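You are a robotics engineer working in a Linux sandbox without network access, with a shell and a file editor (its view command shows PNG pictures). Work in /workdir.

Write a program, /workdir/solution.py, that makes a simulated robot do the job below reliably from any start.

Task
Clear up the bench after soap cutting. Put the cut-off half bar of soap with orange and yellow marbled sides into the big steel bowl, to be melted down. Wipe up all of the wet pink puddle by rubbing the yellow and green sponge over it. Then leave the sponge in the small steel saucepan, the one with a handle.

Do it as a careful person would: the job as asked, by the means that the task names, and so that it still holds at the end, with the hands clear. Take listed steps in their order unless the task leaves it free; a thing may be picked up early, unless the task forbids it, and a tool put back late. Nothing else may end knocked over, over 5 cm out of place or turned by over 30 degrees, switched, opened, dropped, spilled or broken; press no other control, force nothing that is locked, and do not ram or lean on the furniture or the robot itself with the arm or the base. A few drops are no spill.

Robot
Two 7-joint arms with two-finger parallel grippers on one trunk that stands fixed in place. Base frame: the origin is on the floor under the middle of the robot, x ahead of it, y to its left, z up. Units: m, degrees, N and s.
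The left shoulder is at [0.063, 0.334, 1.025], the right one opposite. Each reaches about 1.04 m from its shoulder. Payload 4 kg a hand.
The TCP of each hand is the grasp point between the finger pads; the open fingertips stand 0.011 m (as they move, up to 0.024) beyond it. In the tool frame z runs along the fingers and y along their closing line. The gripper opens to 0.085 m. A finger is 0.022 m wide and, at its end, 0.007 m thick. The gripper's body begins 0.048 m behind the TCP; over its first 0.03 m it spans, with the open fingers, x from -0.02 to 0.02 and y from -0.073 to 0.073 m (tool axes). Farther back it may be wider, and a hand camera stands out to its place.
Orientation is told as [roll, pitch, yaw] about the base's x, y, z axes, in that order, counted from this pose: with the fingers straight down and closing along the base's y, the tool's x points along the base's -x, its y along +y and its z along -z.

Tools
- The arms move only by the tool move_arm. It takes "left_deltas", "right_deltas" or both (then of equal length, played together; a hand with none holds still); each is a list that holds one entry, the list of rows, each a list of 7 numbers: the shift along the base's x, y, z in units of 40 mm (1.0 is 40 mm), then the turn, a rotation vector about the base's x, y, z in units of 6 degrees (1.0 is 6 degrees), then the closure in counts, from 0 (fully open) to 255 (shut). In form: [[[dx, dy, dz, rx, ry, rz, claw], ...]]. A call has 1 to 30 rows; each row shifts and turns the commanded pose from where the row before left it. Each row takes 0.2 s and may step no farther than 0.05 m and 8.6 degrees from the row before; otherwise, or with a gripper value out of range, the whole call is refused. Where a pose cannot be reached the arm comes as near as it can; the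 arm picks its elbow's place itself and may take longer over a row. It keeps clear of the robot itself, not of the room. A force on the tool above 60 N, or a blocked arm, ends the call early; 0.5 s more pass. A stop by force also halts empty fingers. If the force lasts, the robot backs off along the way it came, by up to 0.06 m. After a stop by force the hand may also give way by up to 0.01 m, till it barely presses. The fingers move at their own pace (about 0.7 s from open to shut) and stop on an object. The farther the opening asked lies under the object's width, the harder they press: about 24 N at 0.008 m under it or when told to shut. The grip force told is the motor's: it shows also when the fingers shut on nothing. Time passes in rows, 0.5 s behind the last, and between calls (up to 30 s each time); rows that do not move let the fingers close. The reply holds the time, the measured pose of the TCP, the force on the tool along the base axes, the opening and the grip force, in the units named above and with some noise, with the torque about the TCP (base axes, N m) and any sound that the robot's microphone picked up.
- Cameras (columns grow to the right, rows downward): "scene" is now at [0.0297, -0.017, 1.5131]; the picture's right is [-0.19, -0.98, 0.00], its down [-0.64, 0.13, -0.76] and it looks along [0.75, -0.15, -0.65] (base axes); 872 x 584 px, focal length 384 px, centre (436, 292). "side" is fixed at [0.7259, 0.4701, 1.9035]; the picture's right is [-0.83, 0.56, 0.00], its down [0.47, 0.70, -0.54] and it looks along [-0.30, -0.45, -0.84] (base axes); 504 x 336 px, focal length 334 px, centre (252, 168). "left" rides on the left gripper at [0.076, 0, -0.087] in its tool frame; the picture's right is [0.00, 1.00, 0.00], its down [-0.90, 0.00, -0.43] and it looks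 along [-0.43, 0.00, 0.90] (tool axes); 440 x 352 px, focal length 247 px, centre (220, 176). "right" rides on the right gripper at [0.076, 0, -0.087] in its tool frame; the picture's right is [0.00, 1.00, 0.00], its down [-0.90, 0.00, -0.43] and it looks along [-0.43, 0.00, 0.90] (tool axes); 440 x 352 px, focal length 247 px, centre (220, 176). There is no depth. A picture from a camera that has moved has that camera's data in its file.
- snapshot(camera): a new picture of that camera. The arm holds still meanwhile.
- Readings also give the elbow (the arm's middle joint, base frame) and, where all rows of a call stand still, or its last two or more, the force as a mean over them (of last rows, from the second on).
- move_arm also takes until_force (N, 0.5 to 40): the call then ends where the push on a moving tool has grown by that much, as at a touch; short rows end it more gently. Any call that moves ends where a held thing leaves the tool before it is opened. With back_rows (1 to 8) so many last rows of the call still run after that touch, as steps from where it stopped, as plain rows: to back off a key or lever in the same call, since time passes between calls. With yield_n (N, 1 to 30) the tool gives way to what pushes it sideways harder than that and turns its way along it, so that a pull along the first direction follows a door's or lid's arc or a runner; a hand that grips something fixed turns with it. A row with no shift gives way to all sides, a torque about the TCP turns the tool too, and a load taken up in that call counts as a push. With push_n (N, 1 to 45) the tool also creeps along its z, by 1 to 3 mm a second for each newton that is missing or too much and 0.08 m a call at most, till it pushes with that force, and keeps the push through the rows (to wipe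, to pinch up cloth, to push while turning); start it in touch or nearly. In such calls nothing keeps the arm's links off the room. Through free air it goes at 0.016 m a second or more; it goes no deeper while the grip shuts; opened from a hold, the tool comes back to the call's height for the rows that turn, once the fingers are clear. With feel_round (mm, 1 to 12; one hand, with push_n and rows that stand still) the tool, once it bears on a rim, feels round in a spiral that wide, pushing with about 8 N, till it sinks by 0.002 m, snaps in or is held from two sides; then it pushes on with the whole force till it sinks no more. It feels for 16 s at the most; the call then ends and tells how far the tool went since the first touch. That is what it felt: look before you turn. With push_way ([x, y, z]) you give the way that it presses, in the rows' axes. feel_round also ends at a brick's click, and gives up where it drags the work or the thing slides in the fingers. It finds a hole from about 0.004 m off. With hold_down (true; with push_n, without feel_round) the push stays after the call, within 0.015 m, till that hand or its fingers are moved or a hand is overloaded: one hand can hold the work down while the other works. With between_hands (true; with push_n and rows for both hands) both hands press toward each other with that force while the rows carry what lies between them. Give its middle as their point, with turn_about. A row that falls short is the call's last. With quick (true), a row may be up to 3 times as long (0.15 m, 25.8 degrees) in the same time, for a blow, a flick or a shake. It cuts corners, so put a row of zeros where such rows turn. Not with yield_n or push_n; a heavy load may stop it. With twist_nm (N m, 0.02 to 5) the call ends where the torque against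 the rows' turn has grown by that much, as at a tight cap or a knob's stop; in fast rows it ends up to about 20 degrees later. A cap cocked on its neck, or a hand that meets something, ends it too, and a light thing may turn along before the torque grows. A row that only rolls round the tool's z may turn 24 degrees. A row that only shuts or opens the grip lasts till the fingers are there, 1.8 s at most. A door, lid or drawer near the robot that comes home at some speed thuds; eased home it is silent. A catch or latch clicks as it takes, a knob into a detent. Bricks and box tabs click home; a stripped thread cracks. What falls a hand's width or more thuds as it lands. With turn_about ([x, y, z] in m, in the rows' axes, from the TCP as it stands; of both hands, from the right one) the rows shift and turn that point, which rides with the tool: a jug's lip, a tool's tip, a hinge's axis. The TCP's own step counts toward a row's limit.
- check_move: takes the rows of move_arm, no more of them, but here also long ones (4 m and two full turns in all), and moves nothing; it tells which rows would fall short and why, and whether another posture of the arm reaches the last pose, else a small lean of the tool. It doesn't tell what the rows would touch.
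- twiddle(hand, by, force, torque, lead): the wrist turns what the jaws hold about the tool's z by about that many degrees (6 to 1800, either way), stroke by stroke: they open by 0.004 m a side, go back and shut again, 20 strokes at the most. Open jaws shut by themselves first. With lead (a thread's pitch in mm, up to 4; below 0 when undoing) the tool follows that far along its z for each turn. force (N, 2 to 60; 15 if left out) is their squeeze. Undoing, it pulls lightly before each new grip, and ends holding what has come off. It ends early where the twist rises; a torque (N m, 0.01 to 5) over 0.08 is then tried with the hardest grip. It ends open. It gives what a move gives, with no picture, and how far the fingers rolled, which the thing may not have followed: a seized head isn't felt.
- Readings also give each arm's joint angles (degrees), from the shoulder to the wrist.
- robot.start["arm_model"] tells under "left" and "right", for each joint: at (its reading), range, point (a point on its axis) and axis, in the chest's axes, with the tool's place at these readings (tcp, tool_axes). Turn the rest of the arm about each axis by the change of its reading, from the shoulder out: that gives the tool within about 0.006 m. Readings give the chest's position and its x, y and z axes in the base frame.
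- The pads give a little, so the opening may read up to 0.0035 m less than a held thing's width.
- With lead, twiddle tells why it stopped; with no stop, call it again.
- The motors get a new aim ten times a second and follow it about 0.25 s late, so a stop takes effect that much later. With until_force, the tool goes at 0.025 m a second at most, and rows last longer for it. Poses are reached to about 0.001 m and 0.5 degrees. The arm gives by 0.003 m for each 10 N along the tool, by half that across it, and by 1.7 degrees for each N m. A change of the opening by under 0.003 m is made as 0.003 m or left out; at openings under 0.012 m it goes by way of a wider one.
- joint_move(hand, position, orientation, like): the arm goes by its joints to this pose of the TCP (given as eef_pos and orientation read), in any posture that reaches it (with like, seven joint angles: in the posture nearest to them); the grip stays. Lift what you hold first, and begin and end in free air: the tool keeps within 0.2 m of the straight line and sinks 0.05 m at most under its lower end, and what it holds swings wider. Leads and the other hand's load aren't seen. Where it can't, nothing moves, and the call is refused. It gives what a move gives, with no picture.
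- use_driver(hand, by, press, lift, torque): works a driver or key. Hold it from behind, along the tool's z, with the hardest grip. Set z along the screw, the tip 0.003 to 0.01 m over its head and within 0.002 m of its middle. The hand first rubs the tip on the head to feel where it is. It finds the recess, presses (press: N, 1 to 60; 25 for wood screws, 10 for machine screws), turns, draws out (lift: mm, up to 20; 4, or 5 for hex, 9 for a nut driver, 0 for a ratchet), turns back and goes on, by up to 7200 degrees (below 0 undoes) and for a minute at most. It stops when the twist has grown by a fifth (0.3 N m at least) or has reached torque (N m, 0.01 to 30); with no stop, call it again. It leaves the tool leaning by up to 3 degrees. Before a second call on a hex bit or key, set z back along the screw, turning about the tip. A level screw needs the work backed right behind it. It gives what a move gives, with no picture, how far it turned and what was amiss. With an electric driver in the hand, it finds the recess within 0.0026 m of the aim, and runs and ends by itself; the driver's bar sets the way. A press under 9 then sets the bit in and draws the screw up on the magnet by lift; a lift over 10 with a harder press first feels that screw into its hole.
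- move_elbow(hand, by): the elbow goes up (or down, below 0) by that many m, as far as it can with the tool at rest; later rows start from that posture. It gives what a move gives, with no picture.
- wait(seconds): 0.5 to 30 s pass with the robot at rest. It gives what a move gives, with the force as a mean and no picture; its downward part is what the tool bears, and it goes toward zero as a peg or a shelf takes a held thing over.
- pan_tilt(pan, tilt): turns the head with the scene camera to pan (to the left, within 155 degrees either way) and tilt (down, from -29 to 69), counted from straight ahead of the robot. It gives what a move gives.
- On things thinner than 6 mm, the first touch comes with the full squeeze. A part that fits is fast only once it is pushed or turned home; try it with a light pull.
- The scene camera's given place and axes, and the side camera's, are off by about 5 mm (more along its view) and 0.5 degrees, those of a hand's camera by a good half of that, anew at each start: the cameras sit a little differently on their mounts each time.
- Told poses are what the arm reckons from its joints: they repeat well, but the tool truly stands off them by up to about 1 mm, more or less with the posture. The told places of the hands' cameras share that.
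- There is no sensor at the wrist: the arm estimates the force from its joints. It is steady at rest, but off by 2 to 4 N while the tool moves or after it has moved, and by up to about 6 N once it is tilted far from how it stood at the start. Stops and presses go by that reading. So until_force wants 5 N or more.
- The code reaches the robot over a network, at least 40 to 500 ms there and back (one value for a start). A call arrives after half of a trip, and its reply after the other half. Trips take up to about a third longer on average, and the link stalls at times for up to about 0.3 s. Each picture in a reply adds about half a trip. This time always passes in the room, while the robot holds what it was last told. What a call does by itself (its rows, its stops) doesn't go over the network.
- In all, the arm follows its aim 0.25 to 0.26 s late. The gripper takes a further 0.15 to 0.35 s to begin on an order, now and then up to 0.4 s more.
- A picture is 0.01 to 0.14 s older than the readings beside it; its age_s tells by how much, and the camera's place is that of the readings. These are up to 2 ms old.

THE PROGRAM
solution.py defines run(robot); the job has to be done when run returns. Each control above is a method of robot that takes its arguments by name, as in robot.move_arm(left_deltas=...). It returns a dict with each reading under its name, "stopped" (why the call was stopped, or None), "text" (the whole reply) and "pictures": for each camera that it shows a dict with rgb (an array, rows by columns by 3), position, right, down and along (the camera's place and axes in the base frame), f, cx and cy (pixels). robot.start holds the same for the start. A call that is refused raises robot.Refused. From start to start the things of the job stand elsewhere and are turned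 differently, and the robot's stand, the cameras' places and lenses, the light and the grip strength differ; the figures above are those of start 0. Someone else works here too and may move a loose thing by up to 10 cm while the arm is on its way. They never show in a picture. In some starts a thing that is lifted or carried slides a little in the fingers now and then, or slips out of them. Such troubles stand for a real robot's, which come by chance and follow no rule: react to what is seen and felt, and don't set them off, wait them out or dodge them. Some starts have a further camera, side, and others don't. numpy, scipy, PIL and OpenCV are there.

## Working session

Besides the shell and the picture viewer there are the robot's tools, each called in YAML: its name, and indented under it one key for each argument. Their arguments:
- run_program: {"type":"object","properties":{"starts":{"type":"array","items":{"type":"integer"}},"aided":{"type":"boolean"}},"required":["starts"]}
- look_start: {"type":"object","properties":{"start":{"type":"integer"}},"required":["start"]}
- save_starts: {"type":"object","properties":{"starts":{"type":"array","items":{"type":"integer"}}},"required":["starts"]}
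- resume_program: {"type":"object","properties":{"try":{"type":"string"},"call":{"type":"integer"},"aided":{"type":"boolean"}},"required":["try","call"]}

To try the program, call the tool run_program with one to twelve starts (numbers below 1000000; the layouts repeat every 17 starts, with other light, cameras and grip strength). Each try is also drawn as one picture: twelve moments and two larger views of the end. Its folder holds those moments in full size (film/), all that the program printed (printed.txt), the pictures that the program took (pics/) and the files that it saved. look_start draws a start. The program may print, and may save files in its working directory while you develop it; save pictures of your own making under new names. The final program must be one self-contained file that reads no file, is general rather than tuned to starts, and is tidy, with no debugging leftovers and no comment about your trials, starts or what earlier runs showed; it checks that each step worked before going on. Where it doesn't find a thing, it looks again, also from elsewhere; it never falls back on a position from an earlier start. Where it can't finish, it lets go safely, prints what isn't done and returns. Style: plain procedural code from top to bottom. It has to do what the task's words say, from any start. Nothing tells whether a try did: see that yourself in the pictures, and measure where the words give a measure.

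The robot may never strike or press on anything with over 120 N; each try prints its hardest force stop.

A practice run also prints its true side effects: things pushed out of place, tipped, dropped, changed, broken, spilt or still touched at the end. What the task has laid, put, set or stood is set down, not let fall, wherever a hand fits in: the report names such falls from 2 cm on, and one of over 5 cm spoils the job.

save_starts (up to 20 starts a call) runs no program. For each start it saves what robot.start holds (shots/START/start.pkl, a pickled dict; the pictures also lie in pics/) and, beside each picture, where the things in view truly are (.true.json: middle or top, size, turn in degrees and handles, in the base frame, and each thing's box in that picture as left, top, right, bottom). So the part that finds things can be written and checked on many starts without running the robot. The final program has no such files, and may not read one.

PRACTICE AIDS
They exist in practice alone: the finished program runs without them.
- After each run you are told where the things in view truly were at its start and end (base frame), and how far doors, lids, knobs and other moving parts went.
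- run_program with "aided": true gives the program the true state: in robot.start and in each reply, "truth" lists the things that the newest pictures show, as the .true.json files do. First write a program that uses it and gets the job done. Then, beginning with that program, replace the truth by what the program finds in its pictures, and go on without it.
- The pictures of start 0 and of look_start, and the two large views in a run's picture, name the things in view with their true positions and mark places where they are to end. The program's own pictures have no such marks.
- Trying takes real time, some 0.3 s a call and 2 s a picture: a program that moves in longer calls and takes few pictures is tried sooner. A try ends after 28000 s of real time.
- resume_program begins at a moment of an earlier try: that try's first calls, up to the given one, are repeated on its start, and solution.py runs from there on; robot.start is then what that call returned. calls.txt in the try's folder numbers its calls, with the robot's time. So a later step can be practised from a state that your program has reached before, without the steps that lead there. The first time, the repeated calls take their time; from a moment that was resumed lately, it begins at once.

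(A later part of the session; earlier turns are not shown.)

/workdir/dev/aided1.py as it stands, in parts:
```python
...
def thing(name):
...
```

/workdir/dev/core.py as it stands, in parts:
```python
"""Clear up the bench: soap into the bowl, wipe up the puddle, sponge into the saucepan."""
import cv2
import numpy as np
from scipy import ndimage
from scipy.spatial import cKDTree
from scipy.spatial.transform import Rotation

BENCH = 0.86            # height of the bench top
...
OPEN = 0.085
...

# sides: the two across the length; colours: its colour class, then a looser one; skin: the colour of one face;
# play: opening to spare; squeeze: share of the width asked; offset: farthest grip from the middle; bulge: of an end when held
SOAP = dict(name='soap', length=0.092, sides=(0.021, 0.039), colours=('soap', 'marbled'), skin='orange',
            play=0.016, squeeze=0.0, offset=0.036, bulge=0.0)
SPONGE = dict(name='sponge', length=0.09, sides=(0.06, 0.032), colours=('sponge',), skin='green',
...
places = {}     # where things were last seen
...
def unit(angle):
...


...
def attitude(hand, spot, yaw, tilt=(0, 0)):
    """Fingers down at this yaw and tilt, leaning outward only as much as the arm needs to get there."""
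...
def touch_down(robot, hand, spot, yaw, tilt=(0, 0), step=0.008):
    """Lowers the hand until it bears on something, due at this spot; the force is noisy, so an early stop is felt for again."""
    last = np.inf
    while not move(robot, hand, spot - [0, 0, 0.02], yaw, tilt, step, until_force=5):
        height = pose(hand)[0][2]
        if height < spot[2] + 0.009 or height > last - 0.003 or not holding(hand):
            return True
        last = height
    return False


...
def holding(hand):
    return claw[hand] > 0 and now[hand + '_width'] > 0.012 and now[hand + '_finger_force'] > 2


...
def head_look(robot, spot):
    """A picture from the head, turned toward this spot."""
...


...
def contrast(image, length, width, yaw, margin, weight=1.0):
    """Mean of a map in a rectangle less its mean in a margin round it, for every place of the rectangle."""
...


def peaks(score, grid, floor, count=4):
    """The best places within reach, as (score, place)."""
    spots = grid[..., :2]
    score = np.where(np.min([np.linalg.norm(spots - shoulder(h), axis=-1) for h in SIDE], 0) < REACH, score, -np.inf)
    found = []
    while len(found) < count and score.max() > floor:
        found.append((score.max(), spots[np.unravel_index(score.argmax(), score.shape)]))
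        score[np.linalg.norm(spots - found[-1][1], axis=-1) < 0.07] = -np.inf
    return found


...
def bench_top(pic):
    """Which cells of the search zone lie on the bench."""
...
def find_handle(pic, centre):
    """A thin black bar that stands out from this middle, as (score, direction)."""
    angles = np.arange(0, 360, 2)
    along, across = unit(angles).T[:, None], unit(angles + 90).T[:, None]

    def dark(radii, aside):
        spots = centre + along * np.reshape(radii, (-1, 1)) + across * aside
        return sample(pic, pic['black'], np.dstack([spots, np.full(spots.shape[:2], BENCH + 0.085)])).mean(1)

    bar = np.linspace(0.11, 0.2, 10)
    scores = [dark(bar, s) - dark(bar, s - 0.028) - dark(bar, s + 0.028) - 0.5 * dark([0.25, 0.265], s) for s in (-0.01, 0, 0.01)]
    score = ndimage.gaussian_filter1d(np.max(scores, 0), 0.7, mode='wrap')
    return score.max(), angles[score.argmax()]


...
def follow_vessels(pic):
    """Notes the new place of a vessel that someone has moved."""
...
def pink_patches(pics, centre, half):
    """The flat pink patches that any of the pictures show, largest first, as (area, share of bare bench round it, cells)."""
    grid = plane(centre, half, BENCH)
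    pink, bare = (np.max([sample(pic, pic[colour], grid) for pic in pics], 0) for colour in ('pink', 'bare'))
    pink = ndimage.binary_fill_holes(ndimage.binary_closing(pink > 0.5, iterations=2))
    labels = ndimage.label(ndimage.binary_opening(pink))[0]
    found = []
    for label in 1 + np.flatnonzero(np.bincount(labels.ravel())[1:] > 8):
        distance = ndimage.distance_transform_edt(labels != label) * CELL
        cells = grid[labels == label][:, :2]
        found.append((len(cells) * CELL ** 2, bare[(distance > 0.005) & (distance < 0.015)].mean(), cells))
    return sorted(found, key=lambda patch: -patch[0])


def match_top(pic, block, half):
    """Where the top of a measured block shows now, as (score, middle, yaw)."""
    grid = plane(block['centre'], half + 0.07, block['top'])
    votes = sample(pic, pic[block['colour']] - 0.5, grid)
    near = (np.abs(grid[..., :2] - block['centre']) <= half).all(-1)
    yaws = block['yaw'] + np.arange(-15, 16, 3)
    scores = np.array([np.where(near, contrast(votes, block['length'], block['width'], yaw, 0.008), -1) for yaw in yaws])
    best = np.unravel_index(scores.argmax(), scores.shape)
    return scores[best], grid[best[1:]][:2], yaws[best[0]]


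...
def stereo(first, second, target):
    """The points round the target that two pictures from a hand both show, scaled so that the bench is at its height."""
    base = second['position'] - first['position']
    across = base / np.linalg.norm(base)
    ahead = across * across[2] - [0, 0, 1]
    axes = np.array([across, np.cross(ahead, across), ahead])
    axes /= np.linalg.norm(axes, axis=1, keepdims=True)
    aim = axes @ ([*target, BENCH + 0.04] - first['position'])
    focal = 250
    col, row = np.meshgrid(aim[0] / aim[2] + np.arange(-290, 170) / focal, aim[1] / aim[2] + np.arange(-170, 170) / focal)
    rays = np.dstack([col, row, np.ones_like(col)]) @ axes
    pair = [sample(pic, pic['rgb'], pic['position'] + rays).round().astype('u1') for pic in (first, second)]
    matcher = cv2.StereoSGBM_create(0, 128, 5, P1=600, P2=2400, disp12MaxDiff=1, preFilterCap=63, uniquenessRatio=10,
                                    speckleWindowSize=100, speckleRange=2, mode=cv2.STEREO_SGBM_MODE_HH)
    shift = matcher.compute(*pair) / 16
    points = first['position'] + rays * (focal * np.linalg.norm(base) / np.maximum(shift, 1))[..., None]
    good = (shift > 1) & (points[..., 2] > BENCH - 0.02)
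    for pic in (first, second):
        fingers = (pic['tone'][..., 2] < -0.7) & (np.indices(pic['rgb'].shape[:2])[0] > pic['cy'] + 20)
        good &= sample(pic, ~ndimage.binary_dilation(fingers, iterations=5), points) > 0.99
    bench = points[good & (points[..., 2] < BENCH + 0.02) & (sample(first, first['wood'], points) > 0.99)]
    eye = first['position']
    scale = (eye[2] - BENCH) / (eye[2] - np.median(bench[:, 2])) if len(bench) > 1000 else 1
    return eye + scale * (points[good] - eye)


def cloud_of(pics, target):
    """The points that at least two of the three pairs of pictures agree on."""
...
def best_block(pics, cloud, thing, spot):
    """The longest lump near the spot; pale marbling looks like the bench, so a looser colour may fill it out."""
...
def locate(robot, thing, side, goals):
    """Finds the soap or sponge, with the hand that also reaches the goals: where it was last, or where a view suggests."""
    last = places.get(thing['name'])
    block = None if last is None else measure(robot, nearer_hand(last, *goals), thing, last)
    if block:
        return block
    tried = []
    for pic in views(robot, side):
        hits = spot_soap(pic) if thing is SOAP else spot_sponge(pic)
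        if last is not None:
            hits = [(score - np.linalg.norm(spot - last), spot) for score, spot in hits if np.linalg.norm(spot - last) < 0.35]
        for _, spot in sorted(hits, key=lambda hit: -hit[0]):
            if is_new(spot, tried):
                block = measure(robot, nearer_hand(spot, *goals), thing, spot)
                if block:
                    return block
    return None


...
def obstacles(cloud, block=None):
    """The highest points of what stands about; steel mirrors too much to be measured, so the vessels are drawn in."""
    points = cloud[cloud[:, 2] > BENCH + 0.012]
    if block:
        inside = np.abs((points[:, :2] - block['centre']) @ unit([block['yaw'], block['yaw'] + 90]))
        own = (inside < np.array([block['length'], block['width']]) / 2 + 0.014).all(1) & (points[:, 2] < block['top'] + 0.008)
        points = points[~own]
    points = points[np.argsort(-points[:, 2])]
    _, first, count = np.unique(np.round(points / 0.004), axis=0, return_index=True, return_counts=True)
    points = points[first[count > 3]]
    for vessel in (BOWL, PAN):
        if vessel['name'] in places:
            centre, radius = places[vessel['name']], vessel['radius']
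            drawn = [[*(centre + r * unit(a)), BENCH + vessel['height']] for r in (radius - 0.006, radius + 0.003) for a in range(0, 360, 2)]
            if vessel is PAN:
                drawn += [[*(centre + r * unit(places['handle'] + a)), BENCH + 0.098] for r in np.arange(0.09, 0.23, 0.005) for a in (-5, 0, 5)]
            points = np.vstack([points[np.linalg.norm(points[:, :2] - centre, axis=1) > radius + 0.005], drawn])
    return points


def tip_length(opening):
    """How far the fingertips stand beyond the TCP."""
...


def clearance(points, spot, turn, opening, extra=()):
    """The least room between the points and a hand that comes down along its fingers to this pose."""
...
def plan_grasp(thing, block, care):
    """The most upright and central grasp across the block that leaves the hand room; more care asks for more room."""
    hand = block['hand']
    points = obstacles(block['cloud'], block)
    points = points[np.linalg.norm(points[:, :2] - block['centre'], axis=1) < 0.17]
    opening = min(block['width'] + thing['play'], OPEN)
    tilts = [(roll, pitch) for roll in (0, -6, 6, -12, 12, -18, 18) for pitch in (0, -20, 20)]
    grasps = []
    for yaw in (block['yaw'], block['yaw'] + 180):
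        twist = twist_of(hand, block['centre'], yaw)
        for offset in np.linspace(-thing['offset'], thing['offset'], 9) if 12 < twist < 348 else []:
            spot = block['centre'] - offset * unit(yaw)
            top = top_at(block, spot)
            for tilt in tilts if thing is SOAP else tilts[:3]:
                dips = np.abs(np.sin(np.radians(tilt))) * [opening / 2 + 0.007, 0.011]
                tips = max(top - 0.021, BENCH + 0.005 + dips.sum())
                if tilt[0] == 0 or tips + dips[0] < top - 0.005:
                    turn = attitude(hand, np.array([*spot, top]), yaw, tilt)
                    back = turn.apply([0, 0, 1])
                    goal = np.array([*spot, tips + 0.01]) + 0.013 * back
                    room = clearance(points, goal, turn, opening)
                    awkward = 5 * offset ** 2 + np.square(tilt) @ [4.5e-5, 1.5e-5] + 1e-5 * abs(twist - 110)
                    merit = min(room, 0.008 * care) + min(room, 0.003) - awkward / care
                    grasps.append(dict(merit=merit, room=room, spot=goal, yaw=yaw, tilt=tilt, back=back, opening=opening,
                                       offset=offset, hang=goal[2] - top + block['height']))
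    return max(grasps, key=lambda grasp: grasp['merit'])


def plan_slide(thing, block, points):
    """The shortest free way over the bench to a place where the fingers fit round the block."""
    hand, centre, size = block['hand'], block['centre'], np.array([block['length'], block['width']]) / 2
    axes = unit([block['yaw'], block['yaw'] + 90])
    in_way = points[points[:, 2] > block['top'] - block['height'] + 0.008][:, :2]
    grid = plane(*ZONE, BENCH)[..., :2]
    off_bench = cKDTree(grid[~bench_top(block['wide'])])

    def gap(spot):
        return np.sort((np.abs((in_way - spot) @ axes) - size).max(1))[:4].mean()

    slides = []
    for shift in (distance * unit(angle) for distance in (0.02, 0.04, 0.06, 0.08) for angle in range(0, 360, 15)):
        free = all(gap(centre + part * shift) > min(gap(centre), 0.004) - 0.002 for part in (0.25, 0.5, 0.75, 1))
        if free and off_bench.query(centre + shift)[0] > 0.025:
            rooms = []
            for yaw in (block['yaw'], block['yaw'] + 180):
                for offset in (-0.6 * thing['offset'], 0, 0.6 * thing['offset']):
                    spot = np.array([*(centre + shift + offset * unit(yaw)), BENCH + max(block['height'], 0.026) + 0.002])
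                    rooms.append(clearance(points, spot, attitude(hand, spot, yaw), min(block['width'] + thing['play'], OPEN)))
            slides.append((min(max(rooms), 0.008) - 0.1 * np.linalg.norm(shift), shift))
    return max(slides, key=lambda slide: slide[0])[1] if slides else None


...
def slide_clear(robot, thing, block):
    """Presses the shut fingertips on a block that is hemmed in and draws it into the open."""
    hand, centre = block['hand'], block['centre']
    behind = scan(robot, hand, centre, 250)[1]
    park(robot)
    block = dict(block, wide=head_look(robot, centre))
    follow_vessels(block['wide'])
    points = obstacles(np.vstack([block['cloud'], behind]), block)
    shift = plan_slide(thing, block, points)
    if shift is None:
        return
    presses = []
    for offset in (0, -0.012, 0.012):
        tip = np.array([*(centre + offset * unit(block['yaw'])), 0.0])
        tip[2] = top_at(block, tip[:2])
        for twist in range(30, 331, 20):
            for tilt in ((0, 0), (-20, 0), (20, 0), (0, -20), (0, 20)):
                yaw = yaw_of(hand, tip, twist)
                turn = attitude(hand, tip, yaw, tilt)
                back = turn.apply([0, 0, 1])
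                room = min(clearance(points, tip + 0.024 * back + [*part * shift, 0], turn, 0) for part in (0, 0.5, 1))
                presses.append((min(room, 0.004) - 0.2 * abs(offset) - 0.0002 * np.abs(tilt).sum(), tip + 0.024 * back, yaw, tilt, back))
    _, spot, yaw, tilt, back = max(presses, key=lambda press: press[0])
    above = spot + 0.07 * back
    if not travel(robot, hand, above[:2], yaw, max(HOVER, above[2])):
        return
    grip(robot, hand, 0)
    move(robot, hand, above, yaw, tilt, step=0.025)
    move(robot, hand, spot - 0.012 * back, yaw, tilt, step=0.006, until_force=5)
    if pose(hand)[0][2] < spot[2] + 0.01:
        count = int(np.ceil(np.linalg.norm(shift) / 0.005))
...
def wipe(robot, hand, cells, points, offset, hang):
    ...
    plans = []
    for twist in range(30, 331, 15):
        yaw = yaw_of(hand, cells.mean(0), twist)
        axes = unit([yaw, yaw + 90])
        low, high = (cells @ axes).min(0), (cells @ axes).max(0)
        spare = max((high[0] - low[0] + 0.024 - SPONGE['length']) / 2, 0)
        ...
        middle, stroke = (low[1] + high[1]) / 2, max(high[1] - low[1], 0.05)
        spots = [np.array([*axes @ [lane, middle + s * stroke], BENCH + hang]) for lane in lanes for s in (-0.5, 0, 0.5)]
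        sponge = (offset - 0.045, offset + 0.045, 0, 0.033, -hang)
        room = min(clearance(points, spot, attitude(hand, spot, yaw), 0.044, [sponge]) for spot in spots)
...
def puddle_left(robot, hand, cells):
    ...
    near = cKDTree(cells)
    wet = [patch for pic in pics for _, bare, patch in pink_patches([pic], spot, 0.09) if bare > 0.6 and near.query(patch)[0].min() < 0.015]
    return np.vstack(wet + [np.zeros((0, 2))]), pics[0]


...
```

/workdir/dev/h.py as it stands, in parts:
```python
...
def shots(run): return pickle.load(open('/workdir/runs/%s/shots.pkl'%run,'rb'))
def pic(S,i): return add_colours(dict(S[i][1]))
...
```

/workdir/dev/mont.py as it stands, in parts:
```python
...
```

```bash
cd /workdir/dev; python3 - <<'E'
s=open('core.py').read()
def rep(a,b,n=1):
    global s
    assert s.count(a)==n,(a,s.count(a))
    s=s.replace(a,b)
rep('''# sides: the two across the length; colours: its colour class, then a looser one; skin: the colour of one face;
# play: opening to spare; squeeze: share of the width asked; offset: farthest grip from the middle; bulge: of an end when held
''','''# sides: the two across the length; colours: its colour class, then a looser one; skin: the colour of one face;
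# play: opening to spare; squeeze: share of the width asked of the grip; offset: farthest grip from the middle;
# bulge: how far an end swells out in the grip
''')
rep('''    """Lowers the hand until it bears on something, due at this spot; the force is noisy, so an early stop is felt for again."""
''','''    """Lowers the hand until it bears on something, due at this spot; an early stop may be noise and is felt again."""
''')
rep('''    scores = [dark(bar, s) - dark(bar, s - 0.028) - dark(bar, s + 0.028) - 0.5 * dark([0.25, 0.265], s) for s in (-0.01, 0, 0.01)]
''','''    scores = [dark(bar, s) - dark(bar, s - 0.028) - dark(bar, s + 0.028) - 0.5 * dark([0.25, 0.265], s)
              for s in (-0.01, 0, 0.01)]
''')
rep('''    """The flat pink patches that any of the pictures show, largest first, as (area, share of bare bench round it, cells)."""
''','''    """The pink patches that any of the pictures show, as (area, share of bare bench round it, cells)."""
''')
rep('''    return sorted(found, key=lambda patch: -patch[0])
''','''    return found
''')
rep('''    scores = np.array([np.where(near, contrast(votes, block['length'], block['width'], yaw, 0.008), -1) for yaw in yaws])
''','''    scores = np.where(near, [contrast(votes, block['length'], block['width'], yaw, 0.008) for yaw in yaws], -1)
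''')
rep('''    """The points round the target that two pictures from a hand both show, scaled so that the bench is at its height."""
''','''    """The points round the target that two pictures from a hand both show; the bench top sets their scale."""
''')
rep('''    base = second['position'] - first['position']
''','''    eye = first['position']
    base = second['position'] - eye
''')
rep('''    aim = axes @ ([*target, BENCH + 0.04] - first['position'])
    focal = 250
    col, row = np.meshgrid(aim[0] / aim[2] + np.arange(-290, 170) / focal, aim[1] / aim[2] + np.arange(-170, 170) / focal)
    rays = np.dstack([col, row, np.ones_like(col)]) @ axes
''','''    aim = axes @ ([*target, BENCH + 0.04] - eye)
    focal = 250
    col, row = np.meshgrid(np.arange(-290, 170) / focal, np.arange(-170, 170) / focal)
    rays = (aim / aim[2] + np.dstack([col, row, np.zeros_like(col)])) @ axes
''')
rep('''    points = first['position'] + rays * (focal''','''    points = eye + rays * (focal''')
rep('''    eye = first['position']
    scale =''','''    scale =''')
rep('''    """Finds the soap or sponge, with the hand that also reaches the goals: where it was last, or where a view suggests."""
''','''    """Finds the soap or sponge where it was last or where a view suggests, with the hand that suits the goals too."""
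''')
rep('''            hits = [(score - np.linalg.norm(spot - last), spot) for score, spot in hits if np.linalg.norm(spot - last) < 0.35]
''','''            hits = [(score - np.linalg.norm(spot - last), spot) for score, spot in hits
                    if np.linalg.norm(spot - last) < 0.35]
''')
rep('''        own = (inside < np.array([block['length'], block['width']]) / 2 + 0.014).all(1) & (points[:, 2] < block['top'] + 0.008)
        points = points[~own]
''','''        outside = (inside > np.array([block['length'], block['width']]) / 2 + 0.014).any(1)
        points = points[outside | (points[:, 2] > block['top'] + 0.008)]
''')
rep('''        inside = np.abs((points[:, :2] - block['centre']) @ unit([block['yaw'], block['yaw'] + 90]))
        outside = (inside >''','''        offsets = np.abs((points[:, :2] - block['centre']) @ unit([block['yaw'], block['yaw'] + 90]))
        outside = (offsets >''')
rep('''            drawn = [[*(centre + r * unit(a)), BENCH + vessel['height']] for r in (radius - 0.006, radius + 0.003) for a in range(0, 360, 2)]
''','''            drawn = [[*(centre + r * unit(a)), BENCH + vessel['height']]
                     for r in (radius - 0.006, radius + 0.003) for a in range(0, 360, 2)]
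''')
rep('''                drawn += [[*(centre + r * unit(places['handle'] + a)), BENCH + 0.098] for r in np.arange(0.09, 0.23, 0.005) for a in (-5, 0, 5)]
''','''                drawn += [[*(centre + r * unit(places['handle'] + a)), BENCH + 0.098]
                          for r in np.arange(0.09, 0.23, 0.005) for a in (-5, 0, 5)]
''')
rep('''                    grasps.append(dict(merit=merit, room=room, spot=goal, yaw=yaw, tilt=tilt, back=back, opening=opening,
                                       offset=offset, hang=goal[2] - top + block['height']))
''','''                    grasps.append(dict(merit=merit, room=room, spot=goal, yaw=yaw, tilt=tilt, back=back,
                                       opening=opening, offset=offset, hang=goal[2] - top + block['height']))
''')
rep('''    off_bench = cKDTree(grid[~bench_top(block['wide'])])
''','''    off_bench = cKDTree(grid[~bench_top(pic)])
    height, opening = BENCH + max(block['height'], 0.026) + 0.002, min(block['width'] + thing['play'], OPEN)
''')
rep('''def plan_slide(thing, block, points):''','''def plan_slide(thing, block, points, pic):''')
rep('''                    spot = np.array([*(centre + shift + offset * unit(yaw)), BENCH + max(block['height'], 0.026) + 0.002])
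                    rooms.append(clearance(points, spot, attitude(hand, spot, yaw), min(block['width'] + thing['play'], OPEN)))
''','''                    spot = np.array([*(centre + shift + offset * unit(yaw)), height])
                    rooms.append(clearance(points, spot, attitude(hand, spot, yaw), opening))
''')
rep('''    block = dict(block, wide=head_look(robot, centre))
    follow_vessels(block['wide'])
''','''    pic = head_look(robot, centre)
    follow_vessels(pic)
''')
rep('''    shift = plan_slide(thing, block, points)
''','''    shift = plan_slide(thing, block, points, pic)
''')
rep('''                room = min(clearance(points, tip + 0.024 * back + [*part * shift, 0], turn, 0) for part in (0, 0.5, 1))
                presses.append((min(room, 0.004) - 0.2 * abs(offset) - 0.0002 * np.abs(tilt).sum(), tip + 0.024 * back, yaw, tilt, back))
''','''                spot = tip + tip_length(0) * back
                room = min(clearance(points, spot + [*part * shift, 0], turn, 0) for part in (0, 0.5, 1))
                merit = min(room, 0.004) - 0.2 * abs(offset) - 0.0002 * np.abs(tilt).sum()
                presses.append((merit, spot, yaw, tilt, back))
''')
rep('''        spots = [np.array([*axes @ [lane, middle + s * stroke], BENCH + hang]) for lane in lanes for s in (-0.5, 0, 0.5)]
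''','''        spots = [np.array([*axes @ [lane, middle + part * stroke], BENCH + hang])
                 for lane in lanes for part in (-0.5, 0, 0.5)]
''')
rep('''    wet = [patch for pic in pics for _, bare, patch in pink_patches([pic], spot, 0.09) if bare > 0.6 and near.query(patch)[0].min() < 0.015]
''','''    wet = [patch for pic in pics for _, bare, patch in pink_patches([pic], spot, 0.09)
           if bare > 0.6 and near.query(patch)[0].min() < 0.015]
''')
rep("now[hand + '_finger_force'] > 2","now[hand + '_finger_force'] > 1.5")
rep('''"""Clear up the bench: soap into the bowl, wipe up the puddle, sponge into the saucepan."""
''','''"""Clear up the bench: soap into the bowl, wipe up the puddle, sponge into the saucepan.

Things are spotted from the head, by colour or by their rim, and then measured from close above with a hand's camera.
Every step is checked by sight or by feel, and is done again from a new look if it has not worked.
"""
''')
open('core.py','w').write(s)
E
awk 'length>120 {print NR": "$0}' core.py; cat > eq.py <<'E'
from h import *
import core_v24 as O
S=shots('024_start404'); p=[pic(S,i) for i in(3,4,5)]; t=np.array([.45,.45])
a,b=cloud_of(p,t),O.cloud_of(p,t); print(a.shape,b.shape)
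B=best_block(p,a,SOAP,t); B.update(hand='left',height=.039)
print(obstacles(a,B).shape,O.obstacles(a,B).shape, match_top(pic(S,6),B,.04),O.match_top(pic(S,6),B,.04))
print(plan_slide(SOAP,B,obstacles(a,B),pic(S,2)),O.plan_slide(SOAP,dict(B,wide=pic(S,2)),obstacles(a,B)))
E
python3 eq.py; cat core.py tail.py > ../solution.py
```

```text
(69675, 3) (69675, 3)
(1656, 3) (1656, 3) (np.float64(0.8798082893798966), array([0.45238074, 0.44471353]), np.int64(74)) (np.float64(0.8798082893798966), array([0.45238074, 0.44471353]), np.int64(74))
[-0.02828427  0.02828427] [-0.02828427  0.02828427]
```

run_program:
  starts: [4011,4012,4013,4014,4015,4016,4017,4018,4019,4020,4021,4022]

```text
start 4011: the program ran to its end; ended at 173 s after 108 calls; force stops 0; side effects: none; picture: runs/025_start4011/film.png
truly, at the start (base frame, m): marbled soap half bar middle [0.496, 0.459, 0.879], turned -90.0 degrees; steel mixing bowl middle [0.62, 0.14, 0.922], turned -90.0 degrees; sponge middle [0.535, -0.113, 0.876]; milk pan middle [0.546, -0.483, 0.909], turned 29.0 degrees; tar soap bar middle [0.54, 0.317, 0.9], turned -90.0 degrees; tar soap bar middle [0.536, 0.311, 0.873], turned -90.0 degrees
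truly, at the end (base frame, m): marbled soap half bar middle [0.614, 0.138, 0.883], turned -71.0 degrees; steel mixing bowl middle [0.62, 0.14, 0.922], turned -90.0 degrees; sponge middle [0.479, -0.518, 0.881]; milk pan middle [0.546, -0.483, 0.909], turned 29.0 degrees; plain soap bar middle [0.579, 0.473, 0.929], turned -90.0 degrees; plain soap bar middle [0.577, 0.49, 0.9], turned -90.0 degrees; clay soap bar middle [0.558, 0.614, 0.893], turned -90.0 degrees; plain soap bar middle [0.577, 0.491, 0.873], turned -90.0 degrees; clay soap bar middle [0.58, 0.614, 0.893], turned -90.0 degrees; tar soap bar middle [0.54, 0.317, 0.9], turned -90.0 degrees; rose soap bar middle [0.602, 0.615, 0.893], turned -90.0 degrees; sage soap bar middle [0.645, 0.51, 0.893], turned -90.0 degrees; charcoal soap bar middle [0.63, 0.399, 0.893], turned -90.0 degrees; rose soap bar middle [0.622, 0.614, 0.892], turned -90.0 degrees; tar soap bar middle [0.536, 0.311, 0.873], turned -90.0 degrees; sage soap bar middle [0.669, 0.509, 0.893], turned -90.0 degrees
truly, parts that move: press ram slides from 0 (shut) to 38 (open) mm: -0 at the start, -0 to -0 on the way, -0 at the end; press lever turns from 0 (shut) to 90 (open) degrees: -0 at the start, -0 to -0 on the way, -0 at the end; kitchen scale tare button slides from 0 (shut) to 2 (open) mm: -0 at the start, -0 to -0 on the way, -0 at the end

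start 4012: the program ran to its end; ended at 207 s after 109 calls; force stops 0; side effects: none; picture: runs/025_start4012/film.png
truly, at the start (base frame, m): marbled soap half bar middle [0.495, 0.359, 0.879], turned -90.0 degrees; steel mixing bowl middle [0.593, 0.007, 0.922], turned 178.0 degrees; sponge middle [0.534, -0.271, 0.876]; milk pan middle [0.536, -0.498, 0.909], turned -56.0 degrees; tar soap bar middle [0.54, 0.217, 0.9], turned -90.0 degrees; tar soap bar middle [0.536, 0.211, 0.873], turned -90.0 degrees; plain soap bar middle [0.579, 0.373, 0.929], turned -90.0 degrees; charcoal soap bar middle [0.629, 0.299, 0.893], turned -90.0 degrees
truly, at the end (base frame, m): marbled soap half bar middle [0.593, 0.01, 0.883], turned -82.0 degrees; steel mixing bowl middle [0.593, 0.007, 0.922], turned 178.0 degrees; sponge middle [0.492, -0.43, 0.881]; milk pan middle [0.536, -0.498, 0.909], turned -56.0 degrees; clay soap bar middle [0.558, 0.514, 0.893], turned -90.0 degrees; plain soap bar middle [0.579, 0.373, 0.929], turned -90.0 degrees; clay soap bar middle [0.58, 0.514, 0.893], turned -90.0 degrees; plain soap bar middle [0.577, 0.39, 0.9], turned -90.0 degrees; rose soap bar middle [0.602, 0.515, 0.893], turned -90.0 degrees; rose soap bar middle [0.622, 0.514, 0.892], turned -90.0 degrees; plain soap bar middle [0.577, 0.391, 0.873], turned -90.0 degrees; rose soap bar middle [0.645, 0.514, 0.892], turned -90.0 degrees; sage soap bar middle [0.645, 0.41, 0.893], turned -90.0 degrees; rose soap bar middle [0.671, 0.515, 0.893], turned -90.0 degrees; sage soap bar middle [0.669, 0.409, 0.893], turned -90.0 degrees; oat soap bar middle [0.697, 0.515, 0.893], turned -90.0 degrees
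truly, parts that move: press ram slides from 0 (shut) to 38 (open) mm: -0 at the start, -0 to -0 on the way, -0 at the end; press lever turns from 0 (shut) to 90 (open) degrees: -0 at the start, -0 to -0 on the way, -0 at the end; kitchen scale tare button slides from 0 (shut) to 2 (open) mm: -0 at the start, -0 to -0 on the way, -0 at the end

start 4013: the program ran to its end; ended at 199 s after 108 calls; force stops 0; side effects: none; picture: runs/025_start4013/film.png
truly, at the start (base frame, m): marbled soap half bar middle [0.431, 0.471, 0.879], turned -95.0 degrees; steel mixing bowl middle [0.57, 0.09, 0.922], turned -90.0 degrees; sponge middle [0.465, -0.142, 0.876]; milk pan middle [0.521, -0.418, 0.909], turned -142.0 degrees; tar soap bar middle [0.49, 0.267, 0.9], turned -90.0 degrees; tar soap bar middle [0.486, 0.261, 0.873], turned -90.0 degrees; plain soap bar middle [0.529, 0.423, 0.929], turned -90.0 degrees; charcoal soap bar middle [0.58, 0.349, 0.893], turned -90.0 degrees; plum soap bar middle [0.615, 0.351, 0.894], turned -90.0 degrees; plain soap bar middle [0.527, 0.44, 0.9], turned -90.0 degrees
truly, at the end (base frame, m): marbled soap half bar middle [0.565, 0.088, 0.883], turned -76.0 degrees; steel mixing bowl middle [0.57, 0.09, 0.922], turned -90.0 degrees; sponge middle [0.582, -0.376, 0.881]; milk pan middle [0.521, -0.418, 0.909], turned -142.0 degrees; plain soap bar middle [0.529, 0.423, 0.929], turned -90.0 degrees; plain soap bar middle [0.527, 0.44, 0.9], turned -90.0 degrees; clay soap bar middle [0.508, 0.564, 0.893], turned -90.0 degrees; clay soap bar middle [0.53, 0.564, 0.893], turned -90.0 degrees; rose soap bar middle [0.552, 0.565, 0.893], turned -90.0 degrees; plain soap bar middle [0.527, 0.441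, 0.873], turned -90.0 degrees; rose soap bar middle [0.572, 0.564, 0.892], turned -90.0 degrees; sage soap bar middle [0.595, 0.46, 0.893], turned -90.0 degrees; rose soap bar middle [0.595, 0.564, 0.892], turned -90.0 degrees; sage soap bar middle [0.619, 0.459, 0.893], turned -90.0 degrees; rose soap bar middle [0.621, 0.565, 0.893], turned -90.0 degrees; charcoal soap bar middle [0.58, 0.349, 0.893], turned -90.0 degrees
truly, parts that move: press ram slides from 0 (shut) to 38 (open) mm: -0 at the start, -0 to -0 on the way, -0 at the end; press lever turns from 0 (shut) to 90 (open) degrees: -0 at the start, -0 to -0 on the way, -0 at the end; kitchen scale tare button slides from 0 (shut) to 2 (open) mm: -0 at the start, -0 to -0 on the way, -0 at the end

start 4014: the program ran to its end; ended at 167 s after 108 calls; force stops 0; side effects: none; picture: runs/025_start4014/film.png
truly, at the start (base frame, m): marbled soap half bar middle [0.439, 0.398, 0.879], turned -113.0 degrees; steel mixing bowl middle [0.57, 0.09, 0.922], turned -90.0 degrees; sponge middle [0.439, -0.109, 0.876]; milk pan middle [0.475, -0.349, 0.909], turned -109.0 degrees; tar soap bar middle [0.49, 0.267, 0.9], turned -90.0 degrees; tar soap bar middle [0.486, 0.261, 0.873], turned -90.0 degrees; charcoal soap bar middle [0.58, 0.349, 0.893], turned -90.0 degrees; plain soap bar middle [0.529, 0.423, 0.929], turned -90.0 degrees; plum soap bar middle [0.615, 0.351, 0.894], turned -90.0 degrees
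truly, at the end (base frame, m): marbled soap half bar middle [0.563, 0.086, 0.883], turned -76.0 degrees; steel mixing bowl middle [0.57, 0.09, 0.922], turned -90.0 degrees; sponge middle [0.501, -0.28, 0.881]; milk pan middle [0.475, -0.349, 0.909], turned -109.0 degrees; plain soap bar middle [0.529, 0.423, 0.929], turned -90.0 degrees; plain soap bar middle [0.527, 0.44, 0.9], turned -90.0 degrees; clay soap bar middle [0.508, 0.564, 0.893], turned -90.0 degrees; clay soap bar middle [0.53, 0.564, 0.893], turned -90.0 degrees; rose soap bar middle [0.552, 0.565, 0.893], turned -90.0 degrees; plain soap bar middle [0.527, 0.441, 0.873], turned -90.0 degrees; rose soap bar middle [0.572, 0.564, 0.892], turned -90.0 degrees; sage soap bar middle [0.595, 0.46, 0.893], turned -90.0 degrees; rose soap bar middle [0.595, 0.564, 0.892], turned -90.0 degrees; sage soap bar middle [0.619, 0.459, 0.893], turned -90.0 degrees; rose soap bar middle [0.621, 0.565, 0.893], turned -90.0 degrees; charcoal soap bar middle [0.58, 0.349, 0.893], turned -90.0 degrees
truly, parts that move: press ram slides from 0 (shut) to 38 (open) mm: -0 at the start, -0 to -0 on the way, -0 at the end; press lever turns from 0 (shut) to 90 (open) degrees: -0 at the start, -0 to -0 on the way, -0 at the end; kitchen scale tare button slides from 0 (shut) to 2 (open) mm: -0 at the start, -0 to -0 on the way, -0 at the end

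start 4015: the program ran to its end; ended at 337 s after 212 calls; force stops 0; side effects: none; picture: runs/025_start4015/film.png
truly, at the start (base frame, m): marbled soap half bar middle [0.436, 0.47, 0.879], turned -120.0 degrees; steel mixing bowl middle [0.57, 0.09, 0.922], turned -90.0 degrees; sponge middle [0.54, -0.275, 0.876]; milk pan middle [0.505, -0.604, 0.909], turned -154.0 degrees; tar soap bar middle [0.49, 0.267, 0.9], turned -90.0 degrees; tar soap bar middle [0.486, 0.261, 0.873], turned -90.0 degrees; charcoal soap bar middle [0.58, 0.349, 0.893], turned -90.0 degrees
truly, at the end (base frame, m): marbled soap half bar middle [0.566, 0.094, 0.875], turned 85.0 degrees; steel mixing bowl middle [0.57, 0.09, 0.922], turned -90.0 degrees; sponge middle [0.573, -0.575, 0.881]; milk pan middle [0.505, -0.604, 0.909], turned -154.0 degrees; plain soap bar middle [0.529, 0.423, 0.929], turned -90.0 degrees; plain soap bar middle [0.527, 0.44, 0.9], turned -90.0 degrees; clay soap bar middle [0.509, 0.564, 0.893], turned -89.0 degrees; clay soap bar middle [0.53, 0.564, 0.893], turned -90.0 degrees; rose soap bar middle [0.552, 0.565, 0.893], turned -90.0 degrees; plain soap bar middle [0.527, 0.441, 0.873], turned -90.0 degrees; rose soap bar middle [0.572, 0.564, 0.892], turned -90.0 degrees; sage soap bar middle [0.595, 0.46, 0.893], turned -90.0 degrees; rose soap bar middle [0.595, 0.564, 0.892], turned -90.0 degrees; sage soap bar middle [0.619, 0.459, 0.893], turned -90.0 degrees; rose soap bar middle [0.621, 0.565, 0.893], turned -90.0 degrees; charcoal soap bar middle [0.58, 0.349, 0.893], turned -90.0 degrees
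truly, parts that move: press ram slides from 0 (shut) to 38 (open) mm: -0 at the start, -0 to -0 on the way, -0 at the end; press lever turns from 0 (shut) to 90 (open) degrees: -0 at the start, -0 to -0 on the way, -0 at the end; kitchen scale tare button slides from 0 (shut) to 2 (open) mm: -0 at the start, -0 to -0 on the way, -0 at the end

start 4016: the program ran to its end; ended at 255 s after 146 calls; force stops 0; side effects: none; picture: runs/025_start4016/film.png
truly, at the start (base frame, m): marbled soap half bar middle [0.446, 0.459, 0.879], turned -90.0 degrees; steel mixing bowl middle [0.57, 0.14, 0.922], turned -90.0 degrees; sponge middle [0.443, -0.147, 0.876]; milk pan middle [0.497, -0.623, 0.909], turned -66.0 degrees; tar soap bar middle [0.49, 0.317, 0.9], turned -90.0 degrees; tar soap bar middle [0.486, 0.311, 0.873], turned -90.0 degrees
truly, at the end (base frame, m): marbled soap half bar middle [0.562, 0.141, 0.883], turned -72.0 degrees; steel mixing bowl middle [0.57, 0.14, 0.922], turned -90.0 degrees; sponge middle [0.466, -0.551, 0.881]; milk pan middle [0.497, -0.623, 0.909], turned -66.0 degrees; plain soap bar middle [0.529, 0.473, 0.929], turned -90.0 degrees; plain soap bar middle [0.527, 0.49, 0.9], turned -90.0 degrees; clay soap bar middle [0.508, 0.614, 0.893], turned -90.0 degrees; plain soap bar middle [0.527, 0.491, 0.873], turned -90.0 degrees; clay soap bar middle [0.53, 0.614, 0.893], turned -90.0 degrees; rose soap bar middle [0.552, 0.615, 0.893], turned -90.0 degrees; tar soap bar middle [0.49, 0.317, 0.9], turned -90.0 degrees; sage soap bar middle [0.595, 0.51, 0.893], turned -90.0 degrees; charcoal soap bar middle [0.58, 0.399, 0.893], turned -90.0 degrees; rose soap bar middle [0.572, 0.614,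 0.892], turned -90.0 degrees; sage soap bar middle [0.619, 0.509, 0.893], turned -90.0 degrees; rose soap bar middle [0.595, 0.614, 0.892], turned -90.0 degrees
truly, parts that move: press ram slides from 0 (shut) to 38 (open) mm: -0 at the start, -0 to -0 on the way, -0 at the end; press lever turns from 0 (shut) to 90 (open) degrees: -0 at the start, -0 to -0 on the way, -0 at the end; kitchen scale tare button slides from 0 (shut) to 2 (open) mm: -0 at the start, -0 to -0 on the way, -0 at the end

start 4017: the program ran to its end; ended at 174 s after 108 calls; force stops 0; side effects: none; picture: runs/025_start4017/film.png
truly, at the start (base frame, m): marbled soap half bar middle [0.439, 0.426, 0.879], turned -114.0 degrees; steel mixing bowl middle [0.57, 0.09, 0.922], turned -90.0 degrees; sponge middle [0.456, -0.15, 0.876]; milk pan middle [0.512, -0.648, 0.909], turned -83.0 degrees; tar soap bar middle [0.49, 0.267, 0.9], turned -90.0 degrees; tar soap bar middle [0.486, 0.261, 0.873], turned -90.0 degrees; charcoal soap bar middle [0.579, 0.349, 0.893], turned -90.0 degrees; plain soap bar middle [0.529, 0.423, 0.929], turned -90.0 degrees; plum soap bar middle [0.615, 0.352, 0.894], turned -90.0 degrees
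truly, at the end (base frame, m): marbled soap half bar middle [0.566, 0.088, 0.883], turned -76.0 degrees; steel mixing bowl middle [0.57, 0.09, 0.922], turned -90.0 degrees; sponge middle [0.504, -0.574, 0.881]; milk pan middle [0.512, -0.648, 0.909], turned -83.0 degrees; plain soap bar middle [0.529, 0.423, 0.929], turned -90.0 degrees; plain soap bar middle [0.527, 0.44, 0.9], turned -90.0 degrees; clay soap bar middle [0.508, 0.564, 0.893], turned -90.0 degrees; clay soap bar middle [0.53, 0.564, 0.893], turned -90.0 degrees; rose soap bar middle [0.552, 0.565, 0.893], turned -90.0 degrees; plain soap bar middle [0.527, 0.441, 0.873], turned -90.0 degrees; rose soap bar middle [0.572, 0.564, 0.892], turned -90.0 degrees; sage soap bar middle [0.595, 0.46, 0.893], turned -90.0 degrees; rose soap bar middle [0.595, 0.564, 0.892], turned -90.0 degrees; sage soap bar middle [0.619, 0.459, 0.893], turned -90.0 degrees; rose soap bar middle [0.621, 0.565, 0.893], turned -90.0 degrees; charcoal soap bar middle [0.579, 0.349, 0.893], turned -90.0 degrees
truly, parts that move: press ram slides from 0 (shut) to 38 (open) mm: -0 at the start, -0 to -0 on the way, -0 at the end; press lever turns from 0 (shut) to 90 (open) degrees: -0 at the start, -0 to -0 on the way, -0 at the end; kitchen scale tare button slides from 0 (shut) to 2 (open) mm: -0 at the start, -0 to -0 on the way, -0 at the end

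start 4018: the program ran to its end; ended at 216 s after 131 calls; force stops 0; side effects: none; picture: runs/025_start4018/film.png
truly, at the start (base frame, m): marbled soap half bar middle [0.496, 0.409, 0.879], turned -90.0 degrees; steel mixing bowl middle [0.62, 0.09, 0.922], turned -90.0 degrees; sponge middle [0.536, -0.179, 0.876]; milk pan middle [0.558, -0.536, 0.909], turned -17.0 degrees; tar soap bar middle [0.54, 0.267, 0.9], turned -90.0 degrees; tar soap bar middle [0.536, 0.261, 0.873], turned -90.0 degrees
truly, at the end (base frame, m): marbled soap half bar middle [0.613, 0.087, 0.883], turned -74.0 degrees; steel mixing bowl middle [0.62, 0.09, 0.922], turned -90.0 degrees; sponge middle [0.484, -0.509, 0.881]; milk pan middle [0.558, -0.536, 0.909], turned -17.0 degrees; plain soap bar middle [0.579, 0.423, 0.929], turned -90.0 degrees; clay soap bar middle [0.558, 0.564, 0.893], turned -90.0 degrees; plain soap bar middle [0.577, 0.44, 0.9], turned -90.0 degrees; clay soap bar middle [0.58, 0.564, 0.893], turned -90.0 degrees; rose soap bar middle [0.602, 0.565, 0.893], turned -90.0 degrees; plain soap bar middle [0.577, 0.441, 0.873], turned -90.0 degrees; rose soap bar middle [0.622, 0.564, 0.892], turned -90.0 degrees; sage soap bar middle [0.645, 0.46, 0.893], turned -90.0 degrees; rose soap bar middle [0.645, 0.564, 0.892], turned -90.0 degrees; tar soap bar middle [0.54, 0.267, 0.9], turned -90.0 degrees; sage soap bar middle [0.669, 0.459, 0.893], turned -90.0 degrees; charcoal soap bar middle [0.63, 0.349, 0.893], turned -90.0 degrees
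truly, parts that move: press ram slides from 0 (shut) to 38 (open) mm: -0 at the start, -0 to -0 on the way, -0 at the end; press lever turns from 0 (shut) to 90 (open) degrees: -0 at the start, -0 to -0 on the way, -0 at the end; kitchen scale tare button slides from 0 (shut) to 2 (open) mm: -0 at the start, -0 to -0 on the way, -0 at the end

start 4019: the program ran to its end; ended at 242 s after 132 calls; force stops 0; side effects: none; picture: runs/025_start4019/film.png
truly, at the start (base frame, m): marbled soap half bar middle [0.528, 0.395, 0.879], turned -92.0 degrees; steel mixing bowl middle [0.67, 0.04, 0.922], turned -90.0 degrees; sponge middle [0.549, -0.24, 0.876]; milk pan middle [0.705, -0.513, 0.909], turned 86.0 degrees; tar soap bar middle [0.59, 0.217, 0.9], turned -90.0 degrees; tar soap bar middle [0.586, 0.211, 0.873], turned -90.0 degrees
truly, at the end (base frame, m): marbled soap half bar middle [0.674, 0.046, 0.883], turned -76.0 degrees; steel mixing bowl middle [0.67, 0.04, 0.922], turned -90.0 degrees; sponge middle [0.694, -0.583, 0.881]; milk pan middle [0.705, -0.513, 0.909], turned 86.0 degrees; clay soap bar middle [0.608, 0.514, 0.893], turned -90.0 degrees; plain soap bar middle [0.629, 0.373, 0.929], turned -90.0 degrees; clay soap bar middle [0.63, 0.514, 0.893], turned -90.0 degrees; plain soap bar middle [0.627, 0.39, 0.9], turned -90.0 degrees; rose soap bar middle [0.652, 0.515, 0.893], turned -90.0 degrees; rose soap bar middle [0.672, 0.514, 0.892], turned -90.0 degrees; plain soap bar middle [0.627, 0.391, 0.873], turned -90.0 degrees; rose soap bar middle [0.695, 0.514, 0.892], turned -90.0 degrees; sage soap bar middle [0.695, 0.41, 0.893], turned -90.0 degrees; rose soap bar middle [0.721, 0.515, 0.893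], turned -90.0 degrees
truly, parts that move: press ram slides from 0 (shut) to 38 (open) mm: -0 at the start, -0 to -0 on the way, -0 at the end; kitchen scale tare button slides from 0 (shut) to 2 (open) mm: -0 at the start, -0 to -0 on the way, -0 at the end; pink pigment pump slides from 0 (shut) to 13 (open) mm: -0 at the start, -0 to -0 on the way, -0 at the end; press lever turns from 0 (shut) to 90 (open) degrees: -0 at the start, -0 to -0 on the way, -0 at the end

start 4020: the program ran to its end; ended at 183 s after 108 calls; force stops 0; side effects: none; picture: runs/025_start4020/film.png
truly, at the start (base frame, m): marbled soap half bar middle [0.487, 0.435, 0.879], turned 85.0 degrees; steel mixing bowl middle [0.62, 0.09, 0.922], turned -90.0 degrees; sponge middle [0.518, -0.215, 0.876]; milk pan middle [0.553, -0.628, 0.909], turned -158.0 degrees; tar soap bar middle [0.54, 0.267, 0.9], turned -90.0 degrees; tar soap bar middle [0.536, 0.261, 0.873], turned -90.0 degrees
truly, at the end (base frame, m): marbled soap half bar middle [0.617, 0.084, 0.883], turned 105.0 degrees; steel mixing bowl middle [0.62, 0.09, 0.922], turned -90.0 degrees; sponge middle [0.623, -0.604, 0.881]; milk pan middle [0.553, -0.628, 0.909], turned -158.0 degrees; plain soap bar middle [0.579, 0.423, 0.929], turned -90.0 degrees; clay soap bar middle [0.558, 0.564, 0.893], turned -90.0 degrees; plain soap bar middle [0.577, 0.44, 0.9], turned -90.0 degrees; clay soap bar middle [0.58, 0.564, 0.893], turned -90.0 degrees; rose soap bar middle [0.602, 0.565, 0.893], turned -90.0 degrees; plain soap bar middle [0.577, 0.441, 0.873], turned -90.0 degrees; rose soap bar middle [0.622, 0.564, 0.892], turned -90.0 degrees; sage soap bar middle [0.645, 0.46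, 0.893], turned -90.0 degrees; rose soap bar middle [0.645, 0.564, 0.892], turned -90.0 degrees; tar soap bar middle [0.54, 0.267, 0.9], turned -90.0 degrees; sage soap bar middle [0.669, 0.459, 0.893], turned -90.0 degrees; charcoal soap bar middle [0.629, 0.349, 0.893], turned -90.0 degrees
truly, parts that move: press ram slides from 0 (shut) to 38 (open) mm: -0 at the start, -0 to -0 on the way, -0 at the end; press lever turns from 0 (shut) to 90 (open) degrees: -0 at the start, -0 to -0 on the way, -0 at the end; kitchen scale tare button slides from 0 (shut) to 2 (open) mm: -0 at the start, -0 to -0 on the way, -0 at the end; pink pigment pump slides from 0 (shut) to 13 (open) mm: -0 at the start, -0 to -0 on the way, -0 at the end

start 4021: the program ran to its end; ended at 192 s after 108 calls; force stops 0; side effects: none; picture: runs/025_start4021/film.png
truly, at the start (base frame, m): marbled soap half bar middle [0.496, 0.459, 0.879], turned -90.0 degrees; steel mixing bowl middle [0.62, 0.14, 0.922], turned -90.0 degrees; sponge middle [0.634, -0.244, 0.876]; milk pan middle [0.529, -0.533, 0.909], turned -119.0 degrees; tar soap bar middle [0.54, 0.317, 0.9], turned -90.0 degrees; tar soap bar middle [0.536, 0.311, 0.873], turned -90.0 degrees
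truly, at the end (base frame, m): marbled soap half bar middle [0.615, 0.14, 0.883], turned -70.0 degrees; steel mixing bowl middle [0.62, 0.14, 0.922], turned -90.0 degrees; sponge middle [0.568, -0.471, 0.881]; milk pan middle [0.529, -0.533, 0.909], turned -119.0 degrees; plain soap bar middle [0.579, 0.473, 0.929], turned -90.0 degrees; plain soap bar middle [0.577, 0.49, 0.9], turned -90.0 degrees; clay soap bar middle [0.558, 0.614, 0.893], turned -90.0 degrees; plain soap bar middle [0.577, 0.491, 0.873], turned -90.0 degrees; clay soap bar middle [0.58, 0.614, 0.893], turned -90.0 degrees; tar soap bar middle [0.54, 0.317, 0.9], turned -90.0 degrees; rose soap bar middle [0.602, 0.615, 0.893], turned -90.0 degrees; sage soap bar middle [0.645, 0.51, 0.893], turned -90.0 degrees; charcoal soap bar middle [0.63, 0.399, 0.893], turned -90.0 degrees; rose soap bar middle [0.622, 0.614, 0.892], turned -90.0 degrees; tar soap bar middle [0.536, 0.311, 0.873], turned -90.0 degrees; sage soap bar middle [0.669, 0.509, 0.893], turned -90.0 degrees
truly, parts that move: press ram slides from 0 (shut) to 38 (open) mm: -0 at the start, -0 to -0 on the way, -0 at the end; press lever turns from 0 (shut) to 90 (open) degrees: -0 at the start, -0 to -0 on the way, -0 at the end; kitchen scale tare button slides from 0 (shut) to 2 (open) mm: -0 at the start, -0 to -0 on the way, -0 at the end

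start 4022: the program ran to its end; ended at 185 s after 108 calls; force stops 0; side effects: none; picture: runs/025_start4022/film.png
truly, at the start (base frame, m): marbled soap half bar middle [0.469, 0.408, 0.879], turned 88.0 degrees; steel mixing bowl middle [0.62, 0.09, 0.922], turned -90.0 degrees; sponge middle [0.492, -0.204, 0.876]; milk pan middle [0.544, -0.521, 0.909], turned -129.0 degrees; tar soap bar middle [0.54, 0.267, 0.9], turned -90.0 degrees; tar soap bar middle [0.536, 0.261, 0.873], turned -90.0 degrees
truly, at the end (base frame, m): marbled soap half bar middle [0.62, 0.09, 0.883], turned 106.0 degrees; steel mixing bowl middle [0.62, 0.09, 0.922], turned -90.0 degrees; sponge middle [0.592, -0.467, 0.881]; milk pan middle [0.544, -0.521, 0.909], turned -129.0 degrees; plain soap bar middle [0.579, 0.423, 0.929], turned -90.0 degrees; clay soap bar middle [0.558, 0.564, 0.893], turned -90.0 degrees; plain soap bar middle [0.577, 0.44, 0.9], turned -90.0 degrees; clay soap bar middle [0.58, 0.564, 0.893], turned -90.0 degrees; rose soap bar middle [0.602, 0.565, 0.893], turned -90.0 degrees; plain soap bar middle [0.577, 0.441, 0.873], turned -90.0 degrees; rose soap bar middle [0.622, 0.564, 0.892], turned -90.0 degrees; sage soap bar middle [0.645, 0.46, 0.893], turned -90.0 degrees; rose soap bar middle [0.645, 0.564, 0.892], turned -90.0 degrees; tar soap bar middle [0.54, 0.267, 0.9], turned -90.0 degrees; sage soap bar middle [0.669, 0.459, 0.893], turned -90.0 degrees; charcoal soap bar middle [0.63, 0.349, 0.893], turned -90.0 degrees
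truly, parts that move: press ram slides from 0 (shut) to 38 (open) mm: -0 at the start, -0 to -0 on the way, -0 at the end; press lever turns from 0 (shut) to 90 (open) degrees: -0 at the start, -0 to -0 on the way, -0 at the end; kitchen scale tare button slides from 0 (shut) to 2 (open) mm: -0 at the start, -0 to -0 on the way, -0 at the end; pink pigment pump slides from 0 (shut) to 13 (open) mm: -0 at the start, -0 to -0 on the way, -0 at the end
```

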